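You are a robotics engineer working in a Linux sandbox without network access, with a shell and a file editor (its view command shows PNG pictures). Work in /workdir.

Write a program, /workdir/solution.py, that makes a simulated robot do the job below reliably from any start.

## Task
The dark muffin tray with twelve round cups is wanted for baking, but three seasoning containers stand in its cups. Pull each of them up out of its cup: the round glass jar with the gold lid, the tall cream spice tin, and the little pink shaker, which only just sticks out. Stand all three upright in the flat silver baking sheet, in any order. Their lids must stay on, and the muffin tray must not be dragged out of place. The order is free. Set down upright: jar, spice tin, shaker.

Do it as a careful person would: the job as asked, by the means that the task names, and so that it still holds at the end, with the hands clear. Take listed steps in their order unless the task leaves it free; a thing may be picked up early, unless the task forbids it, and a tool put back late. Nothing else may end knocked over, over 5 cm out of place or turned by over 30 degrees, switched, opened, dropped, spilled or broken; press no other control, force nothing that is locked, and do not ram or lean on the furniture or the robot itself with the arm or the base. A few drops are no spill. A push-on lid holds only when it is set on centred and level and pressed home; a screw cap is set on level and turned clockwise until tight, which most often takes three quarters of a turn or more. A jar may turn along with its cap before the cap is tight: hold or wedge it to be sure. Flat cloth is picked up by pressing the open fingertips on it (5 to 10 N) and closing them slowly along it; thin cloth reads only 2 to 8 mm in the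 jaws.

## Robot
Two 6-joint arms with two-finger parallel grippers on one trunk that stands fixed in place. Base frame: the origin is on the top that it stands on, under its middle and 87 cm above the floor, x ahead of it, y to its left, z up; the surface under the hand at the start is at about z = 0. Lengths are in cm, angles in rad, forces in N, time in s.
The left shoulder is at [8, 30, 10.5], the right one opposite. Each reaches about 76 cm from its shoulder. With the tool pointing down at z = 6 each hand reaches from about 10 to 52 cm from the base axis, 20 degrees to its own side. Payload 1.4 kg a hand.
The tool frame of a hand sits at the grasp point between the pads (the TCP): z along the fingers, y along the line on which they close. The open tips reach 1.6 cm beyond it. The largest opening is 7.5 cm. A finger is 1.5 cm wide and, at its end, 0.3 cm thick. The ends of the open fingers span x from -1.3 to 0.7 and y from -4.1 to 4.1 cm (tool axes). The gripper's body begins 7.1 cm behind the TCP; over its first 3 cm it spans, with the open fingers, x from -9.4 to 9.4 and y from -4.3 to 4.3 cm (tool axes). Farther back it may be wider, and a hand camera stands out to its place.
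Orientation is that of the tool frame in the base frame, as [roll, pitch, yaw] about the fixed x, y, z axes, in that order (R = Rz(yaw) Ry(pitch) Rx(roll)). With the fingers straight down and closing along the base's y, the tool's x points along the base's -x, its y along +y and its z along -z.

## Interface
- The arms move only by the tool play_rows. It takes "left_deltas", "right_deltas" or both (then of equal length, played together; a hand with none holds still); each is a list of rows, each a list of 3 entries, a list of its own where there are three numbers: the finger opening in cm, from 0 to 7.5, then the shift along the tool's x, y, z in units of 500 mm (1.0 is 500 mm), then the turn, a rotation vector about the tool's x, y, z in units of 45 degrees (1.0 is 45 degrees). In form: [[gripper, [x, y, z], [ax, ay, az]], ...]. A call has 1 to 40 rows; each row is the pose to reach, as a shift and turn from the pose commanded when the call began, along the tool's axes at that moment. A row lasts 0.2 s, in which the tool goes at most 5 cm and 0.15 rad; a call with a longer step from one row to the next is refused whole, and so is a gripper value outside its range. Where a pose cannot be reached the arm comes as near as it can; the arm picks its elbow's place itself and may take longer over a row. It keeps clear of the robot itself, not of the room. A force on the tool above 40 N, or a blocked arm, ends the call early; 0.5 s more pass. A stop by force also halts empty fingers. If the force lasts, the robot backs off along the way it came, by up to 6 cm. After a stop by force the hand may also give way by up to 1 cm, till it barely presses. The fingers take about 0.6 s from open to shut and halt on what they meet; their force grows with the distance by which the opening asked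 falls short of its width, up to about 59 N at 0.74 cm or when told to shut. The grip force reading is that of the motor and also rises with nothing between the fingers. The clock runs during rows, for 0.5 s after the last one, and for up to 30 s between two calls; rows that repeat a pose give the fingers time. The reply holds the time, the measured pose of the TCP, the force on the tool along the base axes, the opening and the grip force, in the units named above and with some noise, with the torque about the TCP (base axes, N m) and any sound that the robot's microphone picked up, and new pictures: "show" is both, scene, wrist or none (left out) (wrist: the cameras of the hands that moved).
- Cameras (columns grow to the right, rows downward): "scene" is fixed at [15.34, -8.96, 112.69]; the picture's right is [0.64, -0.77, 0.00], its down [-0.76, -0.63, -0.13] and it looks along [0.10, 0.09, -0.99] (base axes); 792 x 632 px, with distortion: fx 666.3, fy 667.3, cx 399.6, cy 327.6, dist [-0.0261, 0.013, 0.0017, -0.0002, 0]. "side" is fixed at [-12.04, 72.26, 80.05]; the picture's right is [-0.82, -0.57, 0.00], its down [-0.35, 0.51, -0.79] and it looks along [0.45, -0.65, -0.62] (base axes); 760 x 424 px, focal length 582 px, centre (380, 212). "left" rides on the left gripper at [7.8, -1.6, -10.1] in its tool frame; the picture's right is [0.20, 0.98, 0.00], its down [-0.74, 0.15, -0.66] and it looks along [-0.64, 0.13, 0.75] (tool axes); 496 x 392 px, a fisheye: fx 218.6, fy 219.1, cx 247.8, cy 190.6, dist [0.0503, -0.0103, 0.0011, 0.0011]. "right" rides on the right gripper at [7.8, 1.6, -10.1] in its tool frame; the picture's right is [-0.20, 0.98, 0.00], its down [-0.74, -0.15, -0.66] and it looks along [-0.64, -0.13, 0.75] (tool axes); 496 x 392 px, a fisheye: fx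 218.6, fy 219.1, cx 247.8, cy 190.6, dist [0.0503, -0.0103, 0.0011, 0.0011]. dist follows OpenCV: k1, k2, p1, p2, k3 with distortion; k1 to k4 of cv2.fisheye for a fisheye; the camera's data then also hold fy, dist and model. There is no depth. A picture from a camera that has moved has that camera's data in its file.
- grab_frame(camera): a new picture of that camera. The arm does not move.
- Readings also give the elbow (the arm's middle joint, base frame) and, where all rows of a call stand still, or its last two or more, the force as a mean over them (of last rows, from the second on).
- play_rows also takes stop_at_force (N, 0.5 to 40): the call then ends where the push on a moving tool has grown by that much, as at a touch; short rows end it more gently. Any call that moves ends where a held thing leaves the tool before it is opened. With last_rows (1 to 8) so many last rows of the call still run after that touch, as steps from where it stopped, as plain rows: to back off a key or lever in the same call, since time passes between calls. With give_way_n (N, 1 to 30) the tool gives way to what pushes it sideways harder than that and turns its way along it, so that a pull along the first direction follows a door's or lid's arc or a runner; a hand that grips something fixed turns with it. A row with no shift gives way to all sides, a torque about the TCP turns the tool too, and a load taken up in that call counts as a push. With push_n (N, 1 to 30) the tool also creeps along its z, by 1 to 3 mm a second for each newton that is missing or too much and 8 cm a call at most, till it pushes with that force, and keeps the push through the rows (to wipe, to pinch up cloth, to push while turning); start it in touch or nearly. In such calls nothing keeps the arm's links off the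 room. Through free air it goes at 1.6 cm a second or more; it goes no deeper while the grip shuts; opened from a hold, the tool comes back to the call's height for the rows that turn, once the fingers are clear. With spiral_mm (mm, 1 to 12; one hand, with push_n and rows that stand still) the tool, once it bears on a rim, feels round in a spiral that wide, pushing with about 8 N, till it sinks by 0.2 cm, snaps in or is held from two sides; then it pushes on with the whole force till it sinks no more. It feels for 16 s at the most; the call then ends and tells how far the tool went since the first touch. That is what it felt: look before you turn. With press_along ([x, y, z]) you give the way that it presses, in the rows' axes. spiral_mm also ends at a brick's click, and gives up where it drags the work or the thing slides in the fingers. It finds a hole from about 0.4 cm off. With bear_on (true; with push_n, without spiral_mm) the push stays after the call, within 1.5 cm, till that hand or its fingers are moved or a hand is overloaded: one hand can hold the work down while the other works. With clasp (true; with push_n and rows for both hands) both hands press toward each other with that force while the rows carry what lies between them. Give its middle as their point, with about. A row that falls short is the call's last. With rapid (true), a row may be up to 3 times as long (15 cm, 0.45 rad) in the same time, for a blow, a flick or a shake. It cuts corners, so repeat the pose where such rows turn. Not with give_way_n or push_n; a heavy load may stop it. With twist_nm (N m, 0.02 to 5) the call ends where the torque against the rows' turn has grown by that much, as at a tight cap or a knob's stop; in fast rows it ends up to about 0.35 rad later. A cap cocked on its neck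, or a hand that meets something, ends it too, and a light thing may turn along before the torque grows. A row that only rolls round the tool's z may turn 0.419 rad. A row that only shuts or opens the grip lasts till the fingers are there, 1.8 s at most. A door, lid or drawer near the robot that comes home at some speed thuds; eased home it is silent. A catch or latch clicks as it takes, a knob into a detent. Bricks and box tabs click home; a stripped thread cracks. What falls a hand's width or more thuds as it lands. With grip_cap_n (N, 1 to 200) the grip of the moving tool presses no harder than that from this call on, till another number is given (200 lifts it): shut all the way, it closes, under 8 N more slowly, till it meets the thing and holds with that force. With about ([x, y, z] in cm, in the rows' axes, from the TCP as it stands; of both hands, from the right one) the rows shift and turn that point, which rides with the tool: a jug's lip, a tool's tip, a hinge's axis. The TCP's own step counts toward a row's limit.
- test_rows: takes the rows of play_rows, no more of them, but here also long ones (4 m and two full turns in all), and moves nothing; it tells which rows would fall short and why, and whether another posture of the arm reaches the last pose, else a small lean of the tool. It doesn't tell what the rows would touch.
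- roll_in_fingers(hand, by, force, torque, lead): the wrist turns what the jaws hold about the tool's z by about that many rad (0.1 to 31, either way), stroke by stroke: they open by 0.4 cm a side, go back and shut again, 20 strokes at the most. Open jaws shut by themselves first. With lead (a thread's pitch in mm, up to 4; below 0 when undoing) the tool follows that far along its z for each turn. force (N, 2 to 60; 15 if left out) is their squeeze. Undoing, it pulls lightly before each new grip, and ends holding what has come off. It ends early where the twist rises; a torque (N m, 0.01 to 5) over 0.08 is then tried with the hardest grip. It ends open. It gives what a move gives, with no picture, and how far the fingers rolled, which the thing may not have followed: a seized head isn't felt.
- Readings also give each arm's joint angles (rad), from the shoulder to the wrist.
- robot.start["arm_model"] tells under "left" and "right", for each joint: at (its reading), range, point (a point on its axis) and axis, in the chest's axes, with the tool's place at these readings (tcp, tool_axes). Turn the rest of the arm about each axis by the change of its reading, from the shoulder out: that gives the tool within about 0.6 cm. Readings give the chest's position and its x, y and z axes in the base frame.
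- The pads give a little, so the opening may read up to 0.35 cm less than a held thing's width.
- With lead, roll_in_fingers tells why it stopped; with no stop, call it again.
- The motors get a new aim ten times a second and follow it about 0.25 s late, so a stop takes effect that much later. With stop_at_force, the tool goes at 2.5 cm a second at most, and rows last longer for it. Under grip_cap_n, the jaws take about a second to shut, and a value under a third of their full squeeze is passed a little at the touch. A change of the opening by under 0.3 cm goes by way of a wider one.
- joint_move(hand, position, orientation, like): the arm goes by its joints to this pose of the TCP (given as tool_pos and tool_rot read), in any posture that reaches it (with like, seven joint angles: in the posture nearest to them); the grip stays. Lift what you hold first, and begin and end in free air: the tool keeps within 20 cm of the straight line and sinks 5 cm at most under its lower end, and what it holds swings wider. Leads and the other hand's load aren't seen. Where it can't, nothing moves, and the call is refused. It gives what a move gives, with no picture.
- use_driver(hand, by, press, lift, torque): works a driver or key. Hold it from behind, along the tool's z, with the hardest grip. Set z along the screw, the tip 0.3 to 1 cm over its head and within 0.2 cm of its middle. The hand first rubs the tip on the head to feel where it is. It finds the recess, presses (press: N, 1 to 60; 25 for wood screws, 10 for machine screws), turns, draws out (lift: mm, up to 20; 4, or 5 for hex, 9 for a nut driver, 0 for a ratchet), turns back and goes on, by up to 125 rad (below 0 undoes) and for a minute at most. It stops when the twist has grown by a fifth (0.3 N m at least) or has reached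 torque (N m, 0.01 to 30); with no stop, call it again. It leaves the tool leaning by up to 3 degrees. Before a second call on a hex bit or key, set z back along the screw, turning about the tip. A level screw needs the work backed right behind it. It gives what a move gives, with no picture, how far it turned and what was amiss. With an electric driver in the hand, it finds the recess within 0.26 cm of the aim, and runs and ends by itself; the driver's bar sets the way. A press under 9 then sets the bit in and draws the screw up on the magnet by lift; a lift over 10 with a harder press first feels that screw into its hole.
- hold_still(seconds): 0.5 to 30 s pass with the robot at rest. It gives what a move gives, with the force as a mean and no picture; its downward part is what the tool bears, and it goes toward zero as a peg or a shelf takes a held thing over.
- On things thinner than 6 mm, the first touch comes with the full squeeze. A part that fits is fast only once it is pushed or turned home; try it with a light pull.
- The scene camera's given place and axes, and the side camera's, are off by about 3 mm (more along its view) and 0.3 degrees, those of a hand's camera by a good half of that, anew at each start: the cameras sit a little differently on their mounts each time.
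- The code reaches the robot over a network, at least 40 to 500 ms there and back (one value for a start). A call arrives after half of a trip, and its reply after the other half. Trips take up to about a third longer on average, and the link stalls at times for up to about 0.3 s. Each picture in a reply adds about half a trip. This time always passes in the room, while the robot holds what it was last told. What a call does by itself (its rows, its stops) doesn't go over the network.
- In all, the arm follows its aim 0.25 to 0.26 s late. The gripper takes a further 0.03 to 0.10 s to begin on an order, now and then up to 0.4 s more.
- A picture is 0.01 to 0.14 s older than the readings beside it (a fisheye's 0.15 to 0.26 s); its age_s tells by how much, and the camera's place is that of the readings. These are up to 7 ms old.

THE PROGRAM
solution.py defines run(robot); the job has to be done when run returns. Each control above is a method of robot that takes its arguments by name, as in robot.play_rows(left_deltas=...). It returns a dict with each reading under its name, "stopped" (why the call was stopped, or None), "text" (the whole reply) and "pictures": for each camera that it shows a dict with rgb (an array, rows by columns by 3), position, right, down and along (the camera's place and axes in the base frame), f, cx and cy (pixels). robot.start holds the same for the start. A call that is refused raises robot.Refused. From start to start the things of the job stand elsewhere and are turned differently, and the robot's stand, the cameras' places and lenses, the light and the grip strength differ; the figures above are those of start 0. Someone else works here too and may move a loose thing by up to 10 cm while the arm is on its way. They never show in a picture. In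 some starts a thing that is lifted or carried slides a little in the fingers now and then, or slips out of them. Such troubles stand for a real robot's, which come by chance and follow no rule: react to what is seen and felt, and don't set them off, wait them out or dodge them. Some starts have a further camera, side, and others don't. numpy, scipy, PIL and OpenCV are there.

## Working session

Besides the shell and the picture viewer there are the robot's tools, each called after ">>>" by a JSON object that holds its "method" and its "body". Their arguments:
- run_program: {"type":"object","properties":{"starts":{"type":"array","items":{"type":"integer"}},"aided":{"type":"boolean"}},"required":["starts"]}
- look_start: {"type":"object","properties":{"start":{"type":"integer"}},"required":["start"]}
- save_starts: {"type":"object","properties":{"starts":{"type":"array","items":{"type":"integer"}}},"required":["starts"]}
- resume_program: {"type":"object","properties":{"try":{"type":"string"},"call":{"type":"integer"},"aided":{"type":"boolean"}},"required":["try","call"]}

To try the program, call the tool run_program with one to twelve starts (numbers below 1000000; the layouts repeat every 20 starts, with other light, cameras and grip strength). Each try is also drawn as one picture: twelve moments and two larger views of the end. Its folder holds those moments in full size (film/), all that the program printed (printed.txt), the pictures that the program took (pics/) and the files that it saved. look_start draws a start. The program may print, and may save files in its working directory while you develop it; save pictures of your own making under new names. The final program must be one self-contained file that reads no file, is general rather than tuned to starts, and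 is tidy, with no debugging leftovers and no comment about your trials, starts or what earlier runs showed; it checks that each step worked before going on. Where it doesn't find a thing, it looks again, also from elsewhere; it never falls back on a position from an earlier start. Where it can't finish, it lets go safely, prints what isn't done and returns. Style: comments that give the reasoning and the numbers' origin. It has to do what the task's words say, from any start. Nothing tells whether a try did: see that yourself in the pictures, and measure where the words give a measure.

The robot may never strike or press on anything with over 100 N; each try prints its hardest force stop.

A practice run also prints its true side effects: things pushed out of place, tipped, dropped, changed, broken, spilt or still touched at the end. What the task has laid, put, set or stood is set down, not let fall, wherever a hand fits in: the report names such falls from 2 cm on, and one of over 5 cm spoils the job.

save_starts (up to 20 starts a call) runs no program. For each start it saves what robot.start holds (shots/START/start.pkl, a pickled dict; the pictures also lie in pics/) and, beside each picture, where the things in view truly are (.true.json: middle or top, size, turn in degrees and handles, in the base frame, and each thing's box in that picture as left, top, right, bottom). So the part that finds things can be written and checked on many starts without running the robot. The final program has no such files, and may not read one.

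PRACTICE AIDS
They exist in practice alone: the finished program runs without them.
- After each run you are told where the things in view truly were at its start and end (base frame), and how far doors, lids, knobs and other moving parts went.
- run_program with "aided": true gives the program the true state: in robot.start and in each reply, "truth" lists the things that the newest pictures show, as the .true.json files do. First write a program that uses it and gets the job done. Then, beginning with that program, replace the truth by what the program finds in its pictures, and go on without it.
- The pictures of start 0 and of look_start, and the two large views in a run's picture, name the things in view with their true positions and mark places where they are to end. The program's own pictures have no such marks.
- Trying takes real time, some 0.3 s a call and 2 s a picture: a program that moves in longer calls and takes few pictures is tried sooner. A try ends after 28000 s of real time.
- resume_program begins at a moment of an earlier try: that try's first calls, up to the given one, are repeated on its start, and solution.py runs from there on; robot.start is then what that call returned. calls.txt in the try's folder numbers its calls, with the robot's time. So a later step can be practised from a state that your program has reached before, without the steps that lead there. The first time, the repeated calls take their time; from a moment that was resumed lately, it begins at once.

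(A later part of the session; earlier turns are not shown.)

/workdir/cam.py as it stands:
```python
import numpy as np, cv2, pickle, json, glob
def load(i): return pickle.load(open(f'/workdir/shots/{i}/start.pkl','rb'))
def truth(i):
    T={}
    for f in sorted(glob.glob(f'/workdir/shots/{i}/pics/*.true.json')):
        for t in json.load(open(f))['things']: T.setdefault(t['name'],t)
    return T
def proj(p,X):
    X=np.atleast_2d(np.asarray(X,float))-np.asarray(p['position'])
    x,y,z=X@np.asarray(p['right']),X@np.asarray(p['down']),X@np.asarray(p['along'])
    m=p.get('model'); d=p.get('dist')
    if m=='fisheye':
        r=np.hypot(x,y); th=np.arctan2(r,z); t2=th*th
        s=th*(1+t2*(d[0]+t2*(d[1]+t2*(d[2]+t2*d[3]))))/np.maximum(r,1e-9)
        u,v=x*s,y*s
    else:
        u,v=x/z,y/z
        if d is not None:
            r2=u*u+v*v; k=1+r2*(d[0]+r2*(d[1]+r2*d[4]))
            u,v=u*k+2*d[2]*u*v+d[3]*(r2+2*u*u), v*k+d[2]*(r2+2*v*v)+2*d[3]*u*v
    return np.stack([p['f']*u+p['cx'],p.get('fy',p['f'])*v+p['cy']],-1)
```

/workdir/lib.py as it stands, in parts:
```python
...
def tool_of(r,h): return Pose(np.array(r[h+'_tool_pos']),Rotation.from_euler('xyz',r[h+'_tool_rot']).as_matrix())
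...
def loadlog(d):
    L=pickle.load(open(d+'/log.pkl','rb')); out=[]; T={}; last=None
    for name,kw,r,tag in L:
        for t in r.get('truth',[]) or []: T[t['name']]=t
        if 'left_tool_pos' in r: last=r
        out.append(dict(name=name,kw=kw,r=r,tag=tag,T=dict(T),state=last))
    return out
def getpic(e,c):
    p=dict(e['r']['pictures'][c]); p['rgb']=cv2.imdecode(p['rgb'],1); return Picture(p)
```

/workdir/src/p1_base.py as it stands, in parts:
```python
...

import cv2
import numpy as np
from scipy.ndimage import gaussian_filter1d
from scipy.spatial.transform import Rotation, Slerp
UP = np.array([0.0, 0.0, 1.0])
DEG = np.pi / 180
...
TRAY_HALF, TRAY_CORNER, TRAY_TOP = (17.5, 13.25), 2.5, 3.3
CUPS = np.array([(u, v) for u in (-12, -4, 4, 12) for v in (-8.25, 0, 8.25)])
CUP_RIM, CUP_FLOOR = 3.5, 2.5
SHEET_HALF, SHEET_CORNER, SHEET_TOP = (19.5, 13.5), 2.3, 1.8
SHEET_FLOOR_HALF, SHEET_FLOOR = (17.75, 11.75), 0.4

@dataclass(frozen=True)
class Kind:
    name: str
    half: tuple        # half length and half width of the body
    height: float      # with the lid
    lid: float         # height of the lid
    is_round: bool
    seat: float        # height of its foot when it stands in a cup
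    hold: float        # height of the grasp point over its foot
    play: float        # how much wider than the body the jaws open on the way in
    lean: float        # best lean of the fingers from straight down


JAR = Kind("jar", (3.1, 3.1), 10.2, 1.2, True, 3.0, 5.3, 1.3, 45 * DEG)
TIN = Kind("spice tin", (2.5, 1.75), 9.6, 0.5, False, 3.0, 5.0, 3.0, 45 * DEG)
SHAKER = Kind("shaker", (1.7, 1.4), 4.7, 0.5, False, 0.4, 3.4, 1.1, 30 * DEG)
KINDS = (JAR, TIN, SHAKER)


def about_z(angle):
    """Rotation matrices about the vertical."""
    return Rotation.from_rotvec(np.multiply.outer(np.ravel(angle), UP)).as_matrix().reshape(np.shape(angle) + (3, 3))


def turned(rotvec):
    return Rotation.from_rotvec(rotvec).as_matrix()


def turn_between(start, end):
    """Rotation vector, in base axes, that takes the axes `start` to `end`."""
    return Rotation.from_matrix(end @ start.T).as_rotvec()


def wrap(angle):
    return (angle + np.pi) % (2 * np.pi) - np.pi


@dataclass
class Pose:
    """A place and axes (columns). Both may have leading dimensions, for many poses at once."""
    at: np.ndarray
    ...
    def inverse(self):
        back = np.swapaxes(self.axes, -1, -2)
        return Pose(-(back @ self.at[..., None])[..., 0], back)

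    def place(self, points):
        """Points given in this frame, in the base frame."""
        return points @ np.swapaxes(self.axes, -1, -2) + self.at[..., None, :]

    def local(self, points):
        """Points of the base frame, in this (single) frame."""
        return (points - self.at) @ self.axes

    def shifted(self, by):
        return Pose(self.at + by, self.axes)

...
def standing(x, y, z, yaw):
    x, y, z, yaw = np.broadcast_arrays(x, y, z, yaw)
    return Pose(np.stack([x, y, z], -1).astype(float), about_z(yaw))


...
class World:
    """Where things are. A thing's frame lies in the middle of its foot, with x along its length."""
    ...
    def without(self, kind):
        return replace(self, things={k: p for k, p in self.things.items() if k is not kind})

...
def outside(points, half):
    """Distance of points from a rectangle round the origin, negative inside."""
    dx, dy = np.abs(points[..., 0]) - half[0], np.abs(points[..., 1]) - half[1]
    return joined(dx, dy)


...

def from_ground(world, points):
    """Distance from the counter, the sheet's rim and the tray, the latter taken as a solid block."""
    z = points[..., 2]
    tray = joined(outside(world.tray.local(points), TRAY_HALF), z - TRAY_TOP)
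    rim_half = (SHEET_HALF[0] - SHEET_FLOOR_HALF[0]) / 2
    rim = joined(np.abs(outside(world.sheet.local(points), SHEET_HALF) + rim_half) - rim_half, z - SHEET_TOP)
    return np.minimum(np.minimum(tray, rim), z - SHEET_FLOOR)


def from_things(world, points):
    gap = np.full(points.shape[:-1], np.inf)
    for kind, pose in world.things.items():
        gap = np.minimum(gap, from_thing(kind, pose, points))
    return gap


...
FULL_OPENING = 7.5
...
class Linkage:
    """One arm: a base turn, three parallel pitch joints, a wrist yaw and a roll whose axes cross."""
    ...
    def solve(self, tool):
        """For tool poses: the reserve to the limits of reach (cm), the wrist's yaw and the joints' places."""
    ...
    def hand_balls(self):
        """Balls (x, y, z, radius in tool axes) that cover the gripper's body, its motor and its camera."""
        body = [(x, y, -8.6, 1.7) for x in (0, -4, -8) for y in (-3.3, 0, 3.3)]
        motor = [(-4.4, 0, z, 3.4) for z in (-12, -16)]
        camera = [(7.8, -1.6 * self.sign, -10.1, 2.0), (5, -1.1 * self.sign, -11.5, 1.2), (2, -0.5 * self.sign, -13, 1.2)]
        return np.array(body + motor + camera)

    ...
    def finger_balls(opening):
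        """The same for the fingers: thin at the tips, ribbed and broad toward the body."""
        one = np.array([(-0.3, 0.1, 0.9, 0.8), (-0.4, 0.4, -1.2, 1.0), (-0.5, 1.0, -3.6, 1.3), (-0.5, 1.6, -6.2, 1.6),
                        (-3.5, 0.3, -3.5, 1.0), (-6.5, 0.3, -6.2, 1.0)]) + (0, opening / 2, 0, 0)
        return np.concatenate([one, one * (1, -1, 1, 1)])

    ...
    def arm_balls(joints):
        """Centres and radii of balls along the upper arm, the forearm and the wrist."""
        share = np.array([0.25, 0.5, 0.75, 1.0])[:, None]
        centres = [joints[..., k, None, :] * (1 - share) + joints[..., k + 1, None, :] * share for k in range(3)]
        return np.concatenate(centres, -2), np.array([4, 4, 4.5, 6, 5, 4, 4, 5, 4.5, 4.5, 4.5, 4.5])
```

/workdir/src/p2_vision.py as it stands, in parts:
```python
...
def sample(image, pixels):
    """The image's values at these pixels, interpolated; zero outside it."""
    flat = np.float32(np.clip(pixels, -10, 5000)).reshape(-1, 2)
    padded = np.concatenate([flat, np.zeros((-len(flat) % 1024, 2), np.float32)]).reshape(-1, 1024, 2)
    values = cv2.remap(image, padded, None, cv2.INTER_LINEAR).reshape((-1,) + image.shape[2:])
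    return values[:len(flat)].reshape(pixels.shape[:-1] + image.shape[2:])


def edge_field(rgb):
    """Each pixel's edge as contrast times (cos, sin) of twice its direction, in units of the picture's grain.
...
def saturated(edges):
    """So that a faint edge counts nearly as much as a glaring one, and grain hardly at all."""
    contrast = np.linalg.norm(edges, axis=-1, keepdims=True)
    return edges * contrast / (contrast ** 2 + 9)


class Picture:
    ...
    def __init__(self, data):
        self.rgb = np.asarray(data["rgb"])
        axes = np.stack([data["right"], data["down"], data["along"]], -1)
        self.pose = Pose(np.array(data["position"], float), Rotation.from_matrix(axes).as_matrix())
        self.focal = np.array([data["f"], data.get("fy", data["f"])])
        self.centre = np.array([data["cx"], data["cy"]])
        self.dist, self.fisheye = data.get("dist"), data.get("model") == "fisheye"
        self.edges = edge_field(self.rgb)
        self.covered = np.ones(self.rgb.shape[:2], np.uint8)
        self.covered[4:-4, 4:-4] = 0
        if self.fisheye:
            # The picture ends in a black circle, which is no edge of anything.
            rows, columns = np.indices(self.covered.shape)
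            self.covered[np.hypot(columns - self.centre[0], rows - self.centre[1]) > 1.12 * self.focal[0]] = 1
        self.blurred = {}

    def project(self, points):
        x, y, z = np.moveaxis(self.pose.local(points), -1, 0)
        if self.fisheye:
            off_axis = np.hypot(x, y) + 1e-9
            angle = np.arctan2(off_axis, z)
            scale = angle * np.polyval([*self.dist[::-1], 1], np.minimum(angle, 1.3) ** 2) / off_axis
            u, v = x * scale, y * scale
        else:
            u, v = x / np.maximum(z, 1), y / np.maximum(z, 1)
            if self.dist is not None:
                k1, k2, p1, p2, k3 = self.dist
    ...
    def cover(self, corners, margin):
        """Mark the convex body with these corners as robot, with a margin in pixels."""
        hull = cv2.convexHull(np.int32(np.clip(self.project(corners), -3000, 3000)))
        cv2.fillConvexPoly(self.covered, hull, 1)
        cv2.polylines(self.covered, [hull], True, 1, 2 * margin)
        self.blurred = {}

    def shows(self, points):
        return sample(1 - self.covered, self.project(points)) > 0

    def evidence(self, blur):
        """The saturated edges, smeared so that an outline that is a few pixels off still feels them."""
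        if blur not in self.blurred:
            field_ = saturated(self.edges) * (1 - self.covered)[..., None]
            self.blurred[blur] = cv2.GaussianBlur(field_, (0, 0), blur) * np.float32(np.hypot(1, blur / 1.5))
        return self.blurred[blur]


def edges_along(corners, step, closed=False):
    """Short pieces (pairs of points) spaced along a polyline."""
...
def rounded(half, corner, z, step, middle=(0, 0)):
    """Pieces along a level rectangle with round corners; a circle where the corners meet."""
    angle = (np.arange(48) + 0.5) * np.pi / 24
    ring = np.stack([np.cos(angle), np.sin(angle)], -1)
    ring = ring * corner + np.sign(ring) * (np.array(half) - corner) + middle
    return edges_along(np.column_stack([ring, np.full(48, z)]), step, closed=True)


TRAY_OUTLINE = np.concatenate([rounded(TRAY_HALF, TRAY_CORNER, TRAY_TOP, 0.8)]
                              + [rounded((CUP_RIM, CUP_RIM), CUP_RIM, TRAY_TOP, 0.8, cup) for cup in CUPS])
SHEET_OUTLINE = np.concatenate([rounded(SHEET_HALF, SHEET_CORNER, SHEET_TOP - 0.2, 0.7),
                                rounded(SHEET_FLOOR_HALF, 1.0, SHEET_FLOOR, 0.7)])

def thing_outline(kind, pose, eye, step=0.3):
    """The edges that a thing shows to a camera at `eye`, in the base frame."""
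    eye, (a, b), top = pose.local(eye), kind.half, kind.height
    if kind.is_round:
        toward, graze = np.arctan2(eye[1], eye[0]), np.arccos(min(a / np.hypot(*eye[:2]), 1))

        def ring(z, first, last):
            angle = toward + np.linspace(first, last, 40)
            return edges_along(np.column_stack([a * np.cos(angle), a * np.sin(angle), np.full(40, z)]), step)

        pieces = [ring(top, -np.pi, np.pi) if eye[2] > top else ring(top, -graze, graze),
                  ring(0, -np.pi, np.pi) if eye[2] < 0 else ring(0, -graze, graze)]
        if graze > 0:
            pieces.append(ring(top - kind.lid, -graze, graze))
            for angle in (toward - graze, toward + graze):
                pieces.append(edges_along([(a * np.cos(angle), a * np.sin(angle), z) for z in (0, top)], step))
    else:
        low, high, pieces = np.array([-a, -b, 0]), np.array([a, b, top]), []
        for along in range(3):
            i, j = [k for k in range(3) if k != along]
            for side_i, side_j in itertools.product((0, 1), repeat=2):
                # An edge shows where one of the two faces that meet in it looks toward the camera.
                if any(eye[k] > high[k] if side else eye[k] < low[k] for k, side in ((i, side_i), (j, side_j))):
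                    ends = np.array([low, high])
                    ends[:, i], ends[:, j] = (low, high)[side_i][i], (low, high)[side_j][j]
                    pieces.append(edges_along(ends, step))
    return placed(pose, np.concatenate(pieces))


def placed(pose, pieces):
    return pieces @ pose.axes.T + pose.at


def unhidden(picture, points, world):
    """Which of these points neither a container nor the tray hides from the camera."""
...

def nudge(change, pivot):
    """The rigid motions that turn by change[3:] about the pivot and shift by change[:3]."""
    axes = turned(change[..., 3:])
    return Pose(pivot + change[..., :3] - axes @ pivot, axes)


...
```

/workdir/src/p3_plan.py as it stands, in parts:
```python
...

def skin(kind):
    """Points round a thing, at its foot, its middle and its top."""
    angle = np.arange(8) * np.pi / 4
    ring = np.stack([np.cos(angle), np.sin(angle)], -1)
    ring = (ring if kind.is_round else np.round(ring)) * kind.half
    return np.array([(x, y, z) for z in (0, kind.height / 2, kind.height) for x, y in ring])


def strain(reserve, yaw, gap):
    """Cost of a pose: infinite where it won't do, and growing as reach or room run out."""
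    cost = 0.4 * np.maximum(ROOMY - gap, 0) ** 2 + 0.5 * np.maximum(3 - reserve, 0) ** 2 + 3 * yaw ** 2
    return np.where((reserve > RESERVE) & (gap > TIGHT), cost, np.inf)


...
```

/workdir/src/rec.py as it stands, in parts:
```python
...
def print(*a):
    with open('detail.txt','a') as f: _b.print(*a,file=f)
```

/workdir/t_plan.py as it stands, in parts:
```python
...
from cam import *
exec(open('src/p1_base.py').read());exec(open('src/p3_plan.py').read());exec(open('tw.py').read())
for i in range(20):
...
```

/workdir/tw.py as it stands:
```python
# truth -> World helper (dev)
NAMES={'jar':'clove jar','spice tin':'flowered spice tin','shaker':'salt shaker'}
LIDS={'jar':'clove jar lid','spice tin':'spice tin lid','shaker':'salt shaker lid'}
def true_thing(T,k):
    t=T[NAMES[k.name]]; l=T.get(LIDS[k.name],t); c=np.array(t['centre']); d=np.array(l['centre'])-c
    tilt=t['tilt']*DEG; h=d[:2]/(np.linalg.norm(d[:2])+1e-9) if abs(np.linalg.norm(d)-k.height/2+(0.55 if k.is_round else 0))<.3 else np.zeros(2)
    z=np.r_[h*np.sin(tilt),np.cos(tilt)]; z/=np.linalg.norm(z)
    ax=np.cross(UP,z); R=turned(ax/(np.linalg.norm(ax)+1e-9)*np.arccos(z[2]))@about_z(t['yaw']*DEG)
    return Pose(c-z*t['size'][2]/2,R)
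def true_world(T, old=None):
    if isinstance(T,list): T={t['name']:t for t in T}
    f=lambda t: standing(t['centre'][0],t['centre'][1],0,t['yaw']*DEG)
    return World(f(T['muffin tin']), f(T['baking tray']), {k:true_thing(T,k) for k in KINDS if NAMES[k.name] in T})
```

```bash
cd /workdir; python3 - <<'E'
s=open('src/p2_vision.py').read()
a=s.index('def thing_outline'); b=s.index('def placed')
s=s[:a]+'''@dataclass
class Shape:
    """How a container looks. Each piece of edge and each dab of colour has the normals of its faces."""
    pieces: np.ndarray
    normals: np.ndarray      # two for each piece; zero where it always shows
    dabs: np.ndarray
    dab_normals: np.ndarray
    on_lid: np.ndarray


def box_edges(half, bottom, top, step):
    low, high = np.array([-half[0], -half[1], bottom]), np.array([half[0], half[1], top])
    for i, j in itertools.combinations(range(3), 2):
        for side_i, side_j in itertools.product((-1, 1), repeat=2):
            ends = np.array([low, high])
            ends[:, i], ends[:, j] = (high if side_i > 0 else low)[i], (high if side_j > 0 else low)[j]
            pieces = edges_along(ends, step)
            yield pieces, np.broadcast_to([side_i * np.eye(3)[i], side_j * np.eye(3)[j]], pieces.shape)


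def jar_edges(kind, step):
    """The jar's edges for a camera that lies along its x."""
    radius, seam = kind.half[0], kind.height - kind.lid
    wall = 0.25           # the glass is this thick, and its foot is rounded by as much
    for r, z, facing in ((radius, kind.height, 1), (radius, seam, 0), (radius - wall, 0.05, -1)):
        pieces = rounded((r, r), r, z, step)
        outward = pieces[:, 0] * (1, 1, 0) / r
        yield pieces, np.stack([outward, outward * (not facing) + UP * facing], 1)
    # A line of sight grazes it 75 degrees round from a hand's camera and 90 from afar.
    for r, bottom, top in ((radius, 0.6, seam - 1.1), (radius - wall, 0.6, seam - 1.1), (radius, seam, kind.height)):
        for angle in (-82 * DEG, 82 * DEG):
            pieces = edges_along([(r * np.cos(angle), r * np.sin(angle), z) for z in (bottom, top)],
                                 step if r == radius else 2 * step)
            yield pieces, np.zeros(pieces.shape)


def shape_of(kind, step=0.3):
    seam = kind.height - kind.lid
    if kind.is_round:
        parts = list(jar_edges(kind, step))
    else:
        # The lid's underside and the body's top are hidden in the seam.
        body = [(p, n) for p, n in box_edges(kind.half, 0, seam, step) if n[0, 1, 2] <= 0]
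        lid = [(p, n if n[0, 1, 2] >= 0 else n[:, [0, 0]])
               for p, n in box_edges(np.add(kind.half, kind.brim), seam, kind.height, step)]
        parts = body + lid
    spread = [np.array((u, v)) for u in (-0.55, 0, 0.55) for v in (-0.55, 0, 0.55)]
    dabs = [((*(s * kind.half), kind.height), UP) for s in spread]
    for normal in ((1, 0, 0), (-1, 0, 0), (0, 1, 0), (0, -1, 0)):
        dabs += [((*(np.add(normal[:2], np.array(normal[1::-1]) * u / 2) * kind.half), seam * (0.55 + v / 2)), normal)
                 for u, v in spread]
    return Shape(*(np.concatenate(column) for column in zip(*parts)),
                 *(np.array(column, float) for column in zip(*dabs)), np.arange(len(dabs)) < len(spread))


SHAPES = {kind: shape_of(kind) for kind in KINDS}


def facing(kind, pose, eye):
    """The pose itself, but the round jar turned about its axis toward the camera."""
    if not kind.is_round:
        return pose
    sight = ((eye - pose.at)[..., None, :] @ pose.axes)[..., 0, :]
    return Pose(pose.at, pose.axes @ about_z(np.arctan2(sight[..., 1], sight[..., 0])))


def turned_to(points, normals, pose, eye):
    """Cosines between faces' normals and the way to the camera, for a shape in one or many poses."""
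    sight = (eye - pose.at)[..., None, :] @ pose.axes - points
    return (sight * normals).sum(-1) / np.linalg.norm(sight, axis=-1)


def edges_shown(pieces, normals, pose, eye):
    """An edge shows where one of the two faces that meet in it looks toward the camera."""
    return np.maximum(*(turned_to(pieces[:, 0], normals[:, k], pose, eye) for k in (0, 1))) >= 0


def thing_outline(kind, pose, eye):
    """The edges that a thing shows to a camera at `eye`, in the base frame."""
    shape, pose = SHAPES[kind], facing(kind, pose, eye)
    return placed(pose, shape.pieces[edges_shown(shape.pieces, shape.normals, pose, eye)])


'''+s[b:]
a=s.index('def nudge')
s=s[:a]+'''def in_view(picture, pieces, world):
    return pieces[picture.shows(pieces[:, 0]) & unhidden(picture, pieces[:, 0], world)]


# ------------------------------------------------------------------ fitting outlines

def nudge(change, frame):
    """The rigid motions that shift by change[:3] and turn by change[3:], in a frame's axes and about its place."""
    return frame @ Pose(change[..., :3], turned(change[..., 3:])) @ frame.inverse()


def normals_of(pixels):
    """For pieces in a picture: the unit normal, and the cosine and sine of twice its angle."""
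    along = pixels[..., 1, :] - pixels[..., 0, :]
    along = along / (np.linalg.norm(along, axis=-1, keepdims=True) + 1e-9)
    normal = np.stack([along[..., 1], -along[..., 0]], -1)
    return normal, np.stack([normal[..., 0] ** 2 - normal[..., 1] ** 2, 2 * normal[..., 0] * normal[..., 1]], -1)


def pixels_of(picture, pieces, poses):
    return picture.project(poses.place(pieces.reshape(-1, 3))).reshape(len(poses.at), -1, 2, 2)


def agreement(picture, pieces, poses, blur):
    """How well each piece of an outline lies on an edge, in each of many poses."""
    pixels = pixels_of(picture, pieces, poses)
    return (sample(picture.evidence(blur), pixels[:, :, 0]) * normals_of(pixels)[1]).sum(-1)


def nearest_edges(picture, pieces, motions, window):
    """For each piece: the offset along its normal to the best edge within the window, that edge's
    contrast, and how far along the normal the further motions take the piece, compared with the first."""
    pixels = pixels_of(picture, pieces, motions)
    here, (normal, doubled) = pixels[0, :, 0], normals_of(pixels[0])
    offsets = np.arange(-window - 0.5, window + 0.6, 0.25)
    profile = (sample(picture.edges, here[:, None] + offsets[:, None] * normal[:, None]) * doubled[:, None]).sum(-1)
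    profile = gaussian_filter1d(profile, 1.5, axis=1, mode="nearest")
    offset = offsets[profile.argmax(1)]
    usable = (np.abs(offset) <= window) & (sample(1 - picture.covered, here) > 0)
    return offset, profile.max(1) * usable, ((pixels[1:, :, 0] - here) * normal).sum(-1).T


@dataclass
class Match:
    motion: Pose              # takes the outline to where the pictures show it
    support: float            # share of the outline that then lies on an edge
    information: np.ndarray   # inverse covariance of the motion, from the pictures alone


def align(views, frame, spread, tries=1200):
    """Move outlines, given as (picture, pieces), rigidly onto the pictures' edges.

    `spread` is how far they are likely to be off: three shifts and three turns, in `frame`.
    A random search that narrows down finds the right edges, and least squares settles on them.
    """
    spread, random = np.array(spread, float), np.random.default_rng(0)
    total = sum(len(pieces) for _, pieces in views)
    views = [(picture, pieces) for picture, pieces in views if len(pieces)]
    if total < 15:
        return Match(nudge(np.zeros(6), frame), 0.0, np.zeros((6, 6)))
    best = np.zeros((1, 6))
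    for blur, width, count in ((4, 1.0, tries), (3, 0.35, tries // 2), (2, 0.16, tries // 3), (1.2, 0.08, tries // 3)):
        trial = np.concatenate([best, best[random.integers(len(best), size=count)] + width * random.normal(size=(count, 6))])
        motions = nudge(trial * spread, frame)
        score = np.concatenate([agreement(picture, pieces[::total // 200 + 1], motions, blur)
                                for picture, pieces in views], 1).mean(1)
        best = trial[np.argsort(0.004 * (trial ** 2).sum(1) - score)[:int(4 * blur)]]
    change, small = best[0], 1e-3
    for window in (3.0, 3.0, 2.0, 2.0, 1.5, 1.5):
        motions = nudge(change * spread + small * np.eye(7, 6, -1), frame)
        offset, contrast, moved = (np.concatenate(column) for column in
                                   zip(*(nearest_edges(picture, pieces, motions, window) for picture, pieces in views)))
        found = contrast > 2
        # Neighbouring pieces err alike, so each counts as a measurement good to 2 pixels only.
        weight = found * contrast ** 2 / (contrast ** 2 + 16) / (1 + (2.5 * offset / window) ** 2) / 2 ** 2
        information = (moved.T * weight) @ moved / small ** 2
        change = change + np.linalg.solve(information * np.outer(spread, spread) + np.eye(6),
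                                          spread * (moved.T @ (weight * offset)) / small - change)
    return Match(nudge(change * spread, frame), np.mean(found & (np.abs(offset) <= 1.25)), information)


def cover_own_hand(picture, tool, opening=None):
    """Mark the gripper's body in a hand camera's picture and, given their opening, the fingers."""
    picture.cover(tool.place(np.array(list(itertools.product((1.2, -9.4), (-5, 0, 5), (-7.1, -11, -25))))), 4)
    finger = np.array([(0.7, 0, 1.6), (-1.3, 0, 1.6), (0.7, 0.4, 1.6), (0.7, 0, -7.1), (-7.5, 0, -7.1),
                       (0.7, 3.1, -5.6), (0.7, 2.8, -7.1), (0.7, 1.2, -1.5)])
    for sign in (1, -1) if opening is not None else ():
        picture.cover(tool.place((finger + (0, opening / 2, 0)) * (1, sign, 1)), 5)


def cover_arm(picture, arm, tool):
    """Mark an arm and its hand in a fixed camera's picture."""
    links, radii = arm.arm_balls(arm.solve(tool)[2])
    balls = np.concatenate([arm.hand_balls(), arm.finger_balls(FULL_OPENING)])
    for centre, radius in zip(np.concatenate([links, tool.place(balls[:, :3])]), np.concatenate([radii, balls[:, 3] + 1])):
        depth = picture.pose.local(centre)[2]
        if depth > 20:
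            picture.cover(centre[None], int(picture.focal[0] * radius / depth))


# ------------------------------------------------------------------ finding the tray and the sheet

def flat_candidates(picture, outline, count=3):
    """The likeliest poses of a flat outline anywhere on the counter, by correlation in a view from above."""
    cell, corner = 0.5, np.array([-10.0, -90.0])
    x, y = np.meshgrid(np.arange(0, 100, cell / 2), np.arange(0, 180, cell / 2))
    plane = np.stack([x + corner[0], y + corner[1], np.full(x.shape, outline[:, 0, 2].mean())], -1)
    shown = cv2.erode(np.uint8(picture.shows(plane)), np.ones((5, 5), np.uint8))[..., None]
    if not shown.any():
        return []
    edges = saturated(edge_field(sample(picture.rgb, picture.project(plane)))) * shown
    edges = cv2.GaussianBlur(edges, (0, 0), 1.8)[::2, ::2]
    yaws, reach, scores = np.arange(0, 180, 2.5) * DEG, 50, []
    for yaw in yaws:
        pieces = (outline @ about_z(yaw).T)[..., :2] / cell
        column, row = np.int32(np.round(pieces[:, 0]).T) + reach
        kernel = np.zeros((2 * reach + 1, 2 * reach + 1, 2), np.float32)
        np.add.at(kernel, (row, column), normals_of(pieces)[1])
        scores.append(sum(cv2.filter2D(edges[..., k], -1, kernel[..., k], borderType=cv2.BORDER_CONSTANT) for k in (0, 1)))
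    scores, found = np.array(scores), []
    for _ in range(count):
        turn, row, column = np.unravel_index(scores.argmax(), scores.shape)
        found.append(standing(corner[0] + column * cell, corner[1] + row * cell, 0, yaws[turn]))
        scores[:, max(row - 5, 0):row + 6, max(column - 5, 0):column + 7] = -np.inf
    return found


def find_flat(pictures, outline, expected=None, world=None):
    """The pose of the tray or the sheet, or None. It is sought first where it is expected."""
    def fitted(picture, guess):
        pieces = placed(guess, outline)
        pieces = in_view(picture, pieces, world) if world else pieces[picture.shows(pieces[:, 0])]
        match = align([(picture, pieces)], guess, (0.4, 0.4, 0, 0, 0, 0.015), 300)
        share = len(pieces) / len(outline)
        # A straight edge or two would fit in many places: enough must be in view, and nearly all of that must fit.
        return (match.support * share if match.support > 0.55 and share > 0.3 else 0), match.motion @ guess

    for picture in pictures:
        options = [fitted(picture, expected)] if expected else []
        if not options or options[0][0] < 0.55:
            options += [fitted(picture, guess) for guess in flat_candidates(picture, outline)]
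        score, pose = max(options, key=lambda option: option[0], default=(0, None))
        if score > 0:
            # Both look the same when turned half round.
            return pose @ standing(0, 0, 0, np.pi) if expected and pose.axes[:, 0] @ expected.axes[:, 0] < 0 else pose
    return None


# ------------------------------------------------------------------ finding the containers

def looks_like(kind, tint, on_lid):
    """Whether tints (lightness, redness, yellowness) could be this container's; loose, for shade and sheen."""
    light, red, yellow = np.moveaxis(tint, -1, 0)
    if kind is JAR:
        return np.where(on_lid, (yellow > 0.4) & (red < 0.35), (red < 0.06) & (yellow < 0.4))
    if kind is TIN:
        return (yellow > 0.12) & (red < 0.3 * yellow + 0.04) & (light + yellow > -0.6)
    return np.where(on_lid, (light > -0.6) & (yellow < 0.35), (red > 0.25) & (light > -1.4))


def likeness(picture, kind, poses, blur, stride=3):
    """For many poses of a thing: how well its edges and its colours fit the picture, each up to 1."""
    shape, eye = SHAPES[kind], picture.pose.at
    poses = facing(kind, poses, eye)
    pieces, normals = shape.pieces[::stride], shape.normals[::stride]
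    shown = edges_shown(pieces, normals, poses, eye)
    edges = (agreement(picture, pieces, poses, blur) * shown).sum(1) / np.maximum(shown.sum(1), 1)
    dabs = poses.place(shape.dabs)
    weight = np.maximum(turned_to(shape.dabs, shape.dab_normals, poses, eye) - 0.25, 0) * picture.shows(dabs)
    right = looks_like(kind, sample(picture.tint, picture.project(dabs)), shape.on_lid)
    return edges, (right * weight).sum(1) / (weight.sum(1) + 1e-6)


def ground_height(world, points):
    """What a thing comes to rest on under these points."""
    in_tray, in_sheet = world.tray.local(points), world.sheet.local(points)
    column = np.clip(np.floor(in_tray[..., 0] / 8) * 8 + 4, -12, 12)
    row = np.clip(np.round(in_tray[..., 1] / 8.25), -1, 1) * 8.25
    off_cup = np.hypot(in_tray[..., 0] - column, in_tray[..., 1] - row)
    return np.select([outside(in_sheet, SHEET_FLOOR_HALF) < 0, outside(in_sheet, SHEET_HALF) < 0,
                      outside(in_tray, TRAY_HALF) > 0, off_cup < CUP_THROAT, off_cup < CUP_RIM],
                     [SHEET_FLOOR, SHEET_TOP, 0, CUP_BOTTOM, CUP_SEAT], TRAY_TOP)


def at_rest(kind, middles, axes, world):
    """Poses with the thing's middle over these places and with these axes, lowered onto what is below."""
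    poses = Pose(middles * (1, 1, 0) - axes[..., 2] * kind.height / 2, axes)
    points = poses.place(skin(kind))
    return poses.shifted(UP * (ground_height(world, points) - points[..., 2]).max(-1)[:, None])


def attitudes(kind, tilts):
    """Axes of a thing that leans by these angles, in every direction and on either of its sides."""
    axes = []
    for tilt in tilts:
        whole_turn = 360 if tilt else 1 if kind.is_round else 180
        for side in (0, 90) if tilt and not kind.is_round else (0,):
            axes += list(about_z(np.arange(0, whole_turn, 15) * DEG) @ turned((0, tilt * DEG, 0)) @ about_z(side * DEG))
    return np.array(axes)


def guesses_at(kind, places, tilts, world):
    axes = attitudes(kind, tilts)
    return at_rest(kind, np.repeat(places, len(axes), 0), np.tile(axes, (len(places), 1, 1)), world)


def middle_of(kind, pose):
    return Pose(pose.at + pose.axes[..., 2] * kind.height / 2, pose.axes)


def tilt_of(pose):
    return np.arccos(np.clip(pose.axes[..., 2, 2], -1, 1))


def refine(pictures, kind, guess, world, spread, axes=np.eye(3), tries=400):
    """Fit a thing near a guess. Returns its pose, and the shares of its edges and of its colours that fit."""
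    for share in (1.0, 0.6):        # twice, as other edges may have come into view
        views = [(p, in_view(p, thing_outline(kind, guess, p.pose.at), world.without(kind))) for p in pictures]
        match = align(views, Pose(middle_of(kind, guess).at, axes), np.multiply(spread, share), tries)
        guess, tries = match.motion @ guess, tries // 4
    colours = [likeness(picture, kind, guess[None], 1.2)[1][0] for picture, _ in views]
    return guess, match.support, np.average(colours, weights=[len(pieces) + 1e-6 for _, pieces in views])


def best_guesses(pictures, kind, guesses, count, blur=3, handicap=0.0):
    """The few best of many poses, leaving out near twins."""
    score = np.concatenate([
        np.mean([edges + 0.4 * colours for edges, colours in (likeness(p, kind, guesses[k:k + 2000], blur) for p in pictures)], 0)
        for k in range(0, len(guesses.at), 2000)]) - handicap
    ends, best = np.concatenate([guesses.at, guesses.at + guesses.axes[..., 2] * kind.height], 1), []
    for _ in range(count):
        pick = score.argmax()
        if np.isfinite(score[pick]):
            best.append(guesses[pick])
        alike = kind.is_round | (np.abs(guesses.axes[..., 0] @ guesses.axes[pick][:, 0]) > 0.9)
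        score[alike & (np.linalg.norm(ends - ends[pick], axis=1) < 2.0)] = -np.inf
    return best


def odd_places(picture, kind, world, count=150):
    """Places where a picture shows a patch that stands out from its surroundings in this thing's colours."""
    x, y = (grid.ravel() for grid in np.meshgrid(np.arange(5, 70, 0.8), np.arange(-70, 75, 0.8)))
    places = np.column_stack([x, y, 0 * x])
    surround = np.dstack([cv2.resize(median_filter(channel[::4, ::4], 21), channel.shape[::-1])
                          for channel in np.moveaxis(picture.tint, -1, 0)])
    odd = np.linalg.norm((picture.tint - surround) * (0.5, 3, 2), axis=2)
    odd = odd * (looks_like(kind, picture.tint, True) | looks_like(kind, picture.tint, False)) * (1 - picture.covered)
    odd = cv2.GaussianBlur(np.float32(np.minimum(odd, 0.5)), (0, 0), 4)
    points = places + UP * (ground_height(world, places) + kind.half[0] * 1.5)[:, None]
    score = sample(odd, picture.project(points)) * unhidden(picture, points + UP * 3, world.without(kind))
    if kind in world.things:       # what falls stays near
        score = score / (1 + (np.linalg.norm(places - world.things[kind].at * (1, 1, 0), axis=1) / 20) ** 2)
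    return places[np.argsort(-score)[:count]]


def find_thing(pictures, kind, world):
    """A container's pose, or None. It is sought where it was, then in the cups, then anywhere and anyhow."""
    def judged(guesses, spread):
        fits = [refine(pictures, kind, guess, world, spread) for guess in guesses]
        fits = [(support + 0.4 * colours, pose) for pose, support, colours in fits
                if support > 0.45 and colours > 0.3 and from_things(world.without(kind), middle_of(kind, pose).at) > 0]
        return max(fits, key=lambda fit: fit[0], default=(0, None))

    upright, any_way = (0.3, 0.3, 0.05, 0.02, 0.02, 0.12), (0.5, 0.5, 0.4, 0.12, 0.12, 0.12)
    best = judged([world.things[kind]], upright) if kind in world.things else (0, None)
    if best[0] < SURE:
        cups = guesses_at(kind, world.tray.place(np.column_stack([CUPS, np.zeros(len(CUPS))])), (0,), world)
        best = max(best, judged(best_guesses(pictures, kind, cups, 3), upright), key=lambda fit: fit[0])
    if best[0] < SURE:
        places = odd_places(pictures[0], kind, world)
        for tilts, spread in (((0,), upright), ((90, 70, 45), any_way)):
            guesses = best_guesses(pictures, kind, guesses_at(kind, places, tilts, world), 8 if len(tilts) > 1 else 4)
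            best = max(best, judged(guesses, spread), key=lambda fit: fit[0])
    return best[1]


def pose_in_hand(picture, kind, tool, expected, world):
    """Where a held thing is now. Flat jaws let it only slide along them and swing about their closing line."""
    down, ahead, swing = (grid.ravel() for grid in np.meshgrid(
        np.arange(-0.8, 5.1, 0.4), np.arange(-2, 2.1, 0.5), np.arange(-56, 57, 7) * DEG))
    closing = tool.axes[:, 1]
    forward = np.cross(closing, UP) / np.linalg.norm(np.cross(closing, UP))
    frame = Pose(tool.at, np.stack([forward, closing, np.cross(forward, closing)], -1))
    guesses = nudge(np.column_stack([ahead, 0 * down, -down, 0 * down, swing, 0 * down]), frame) @ expected
    # Unless the picture clearly says otherwise, it sits as it did.
    handicap = 0.01 * np.hypot(down, 2 * ahead) + 0.06 * np.abs(swing)
    spread = (0.4, 0.08, 0.3, 0.02, 0.08, 0.02)
    fits = [refine([picture], kind, guess, world, spread, frame.axes)
            for guess in [expected] + best_guesses([picture], kind, guesses, 4, handicap=handicap)]
    scores = [likeness(picture, kind, pose[None], 1.2, 1)[0][0] + support / 2 for pose, support, _ in fits]
    scores[0] += 0.04
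    return fits[int(np.argmax(scores))][:2]
'''
s=s.replace('''        self.blurred = {}

    def project''','''        self.blurred = {}

    @cached_property
    def tint(self):
        """Lightness, redness and yellowness as log ratios to the white counter, which undoes a colour cast."""
        logs = np.log(cv2.GaussianBlur(np.float32(self.rgb), (0, 0), 1.2) + 4)
        light = logs.mean(2)
        low, high = np.percentile(light, (80, 93))       # the counter is the largest bright thing in view
        red, green, blue = np.moveaxis(logs - np.median(logs[(light >= low) & (light <= high)], 0), -1, 0)
        return np.dstack([(red + green + blue) / 3, red - green, (red + green) / 2 - blue])

    def project''')
s=s.replace("        cv2.polylines(self.covered, [hull], True, 1, 2 * margin)","        cv2.polylines(self.covered, [np.concatenate([hull, hull[:1]])], True, 1, 2 * margin)")
s=s.replace("# ------------------------------------------------------------------ finding the containers\n","# ------------------------------------------------------------------ finding the containers\n\nSURE = 0.95      # of edge support plus 0.4 times colour share: no need to search on\n\n")
open('src/p2_vision.py','w').write(s)

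s=open('src/p1_base.py').read()
s=s.replace("import gaussian_filter1d","import gaussian_filter1d, median_filter").replace("replace\n\nimport cv2","replace\nfrom functools import cached_property\n\nimport cv2")
s=s.replace("CUP_RIM, CUP_FLOOR = 3.5, 2.5","CUP_RIM, CUP_BOTTOM = 3.5, 0.4\nCUP_THROAT, CUP_SEAT = 2.8, 3.0      # what is wider than this radius comes to rest at this height")
s=s.replace("    is_round: bool\n    seat: float        # height of its foot when it stands in a cup\n","    brim: float        # how far the lid juts out\n    is_round: bool\n")
s=s.replace("1.2, True, 3.0,","1.2, 0.0, True,").replace("0.5, False, 3.0,","0.5, 0.1, False,").replace("0.5, False, 0.4,","0.5, 0.0, False,")
s=s.replace('''def from_ground(''','''def skin(kind):
    """Points round a thing, from its foot to its top."""
    angle = np.arange(8) * np.pi / 4
    ring = np.stack([np.cos(angle), np.sin(angle)], -1)
    ring = (ring if kind.is_round else np.round(ring)) * kind.half
    return np.array([(x, y, z) for z in np.linspace(0, kind.height, 5) for x, y in ring])


def from_ground(''')
open('src/p1_base.py','w').write(s)
s=open('src/p3_plan.py').read()
a=s.index('def skin'); b=s.index('def strain'); s=s[:a]+s[b:]
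open('src/p3_plan.py','w').write(s)
E
cat > t_sc.py <<'E'
from lib import *
np.set_printoptions(suppress=True,linewidth=200)
def err(k,p,t): return '%.1f/%d/%d'%(np.linalg.norm(middle_of(k,p).at-middle_of(k,t).at),np.arccos(min(1,p.axes[:,2]@t.axes[:,2]))/DEG,0 if k.is_round else abs(wrap(2*(p.yaw-t.yaw)))/2/DEG) if p else 'NONE'
for d in sorted(glob.glob(sys.argv[1])):
    L=loadlog(d); arms=[Linkage(h,L[0]['r']) for h in ('left','right')]
    es=[e for e in L if e['name']=='grab_frame' and e['tag']=='survey' and e['kw']['camera']=='scene']
    for e in (es[0],es[-1]):
        t0=time.time(); pic=getpic(e,'scene'); tw=true_world(e['T'])
        for a in arms: cover_arm(pic,a,tool_of(e['state'],a.side))
        tr=find_flat([pic],TRAY_OUTLINE); sh=find_flat([pic],SHEET_OUTLINE); w=World(tr,sh)
        o='tray %s sheet %s %.1f'%(np.round(tr.at-tw.tray.at,1)[:2],np.round(sh.at-tw.sheet.at,1)[:2],wrap(2*(sh.yaw-tw.sheet.yaw))/2/DEG)
        off=tr.at-tw.tray.at
        for k in KINDS:
            p=find_thing([pic],k,w); t=tw.things[k].shifted(off)
            if p: w.things[k]=p
            _,s,c=refine([pic],k,t,w,(0.3, 0.3, 0.05, 0.02, 0.02, 0.12))
            o+=' | %s %s (%.2f %.2f)'%(k.name[:3],err(k,p,t),s,c)
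        print(d[9:],o,'%.0fs'%(time.time()-t0))
E
python3 t_sc.py 'runs/00[34]*'
```

```text
Traceback (most recent call last):
  File "/workdir/t_sc.py", line 11, in <module>
    o='tray %s sheet %s %.1f'%(np.round(tr.at-tw.tray.at,1)[:2],np.round(sh.at-tw.sheet.at,1)[:2],wrap(2*(sh.yaw-tw.sheet.yaw))/2/DEG)
                                                                         ^^^^^
AttributeError: 'NoneType' object has no attribute 'at'
```

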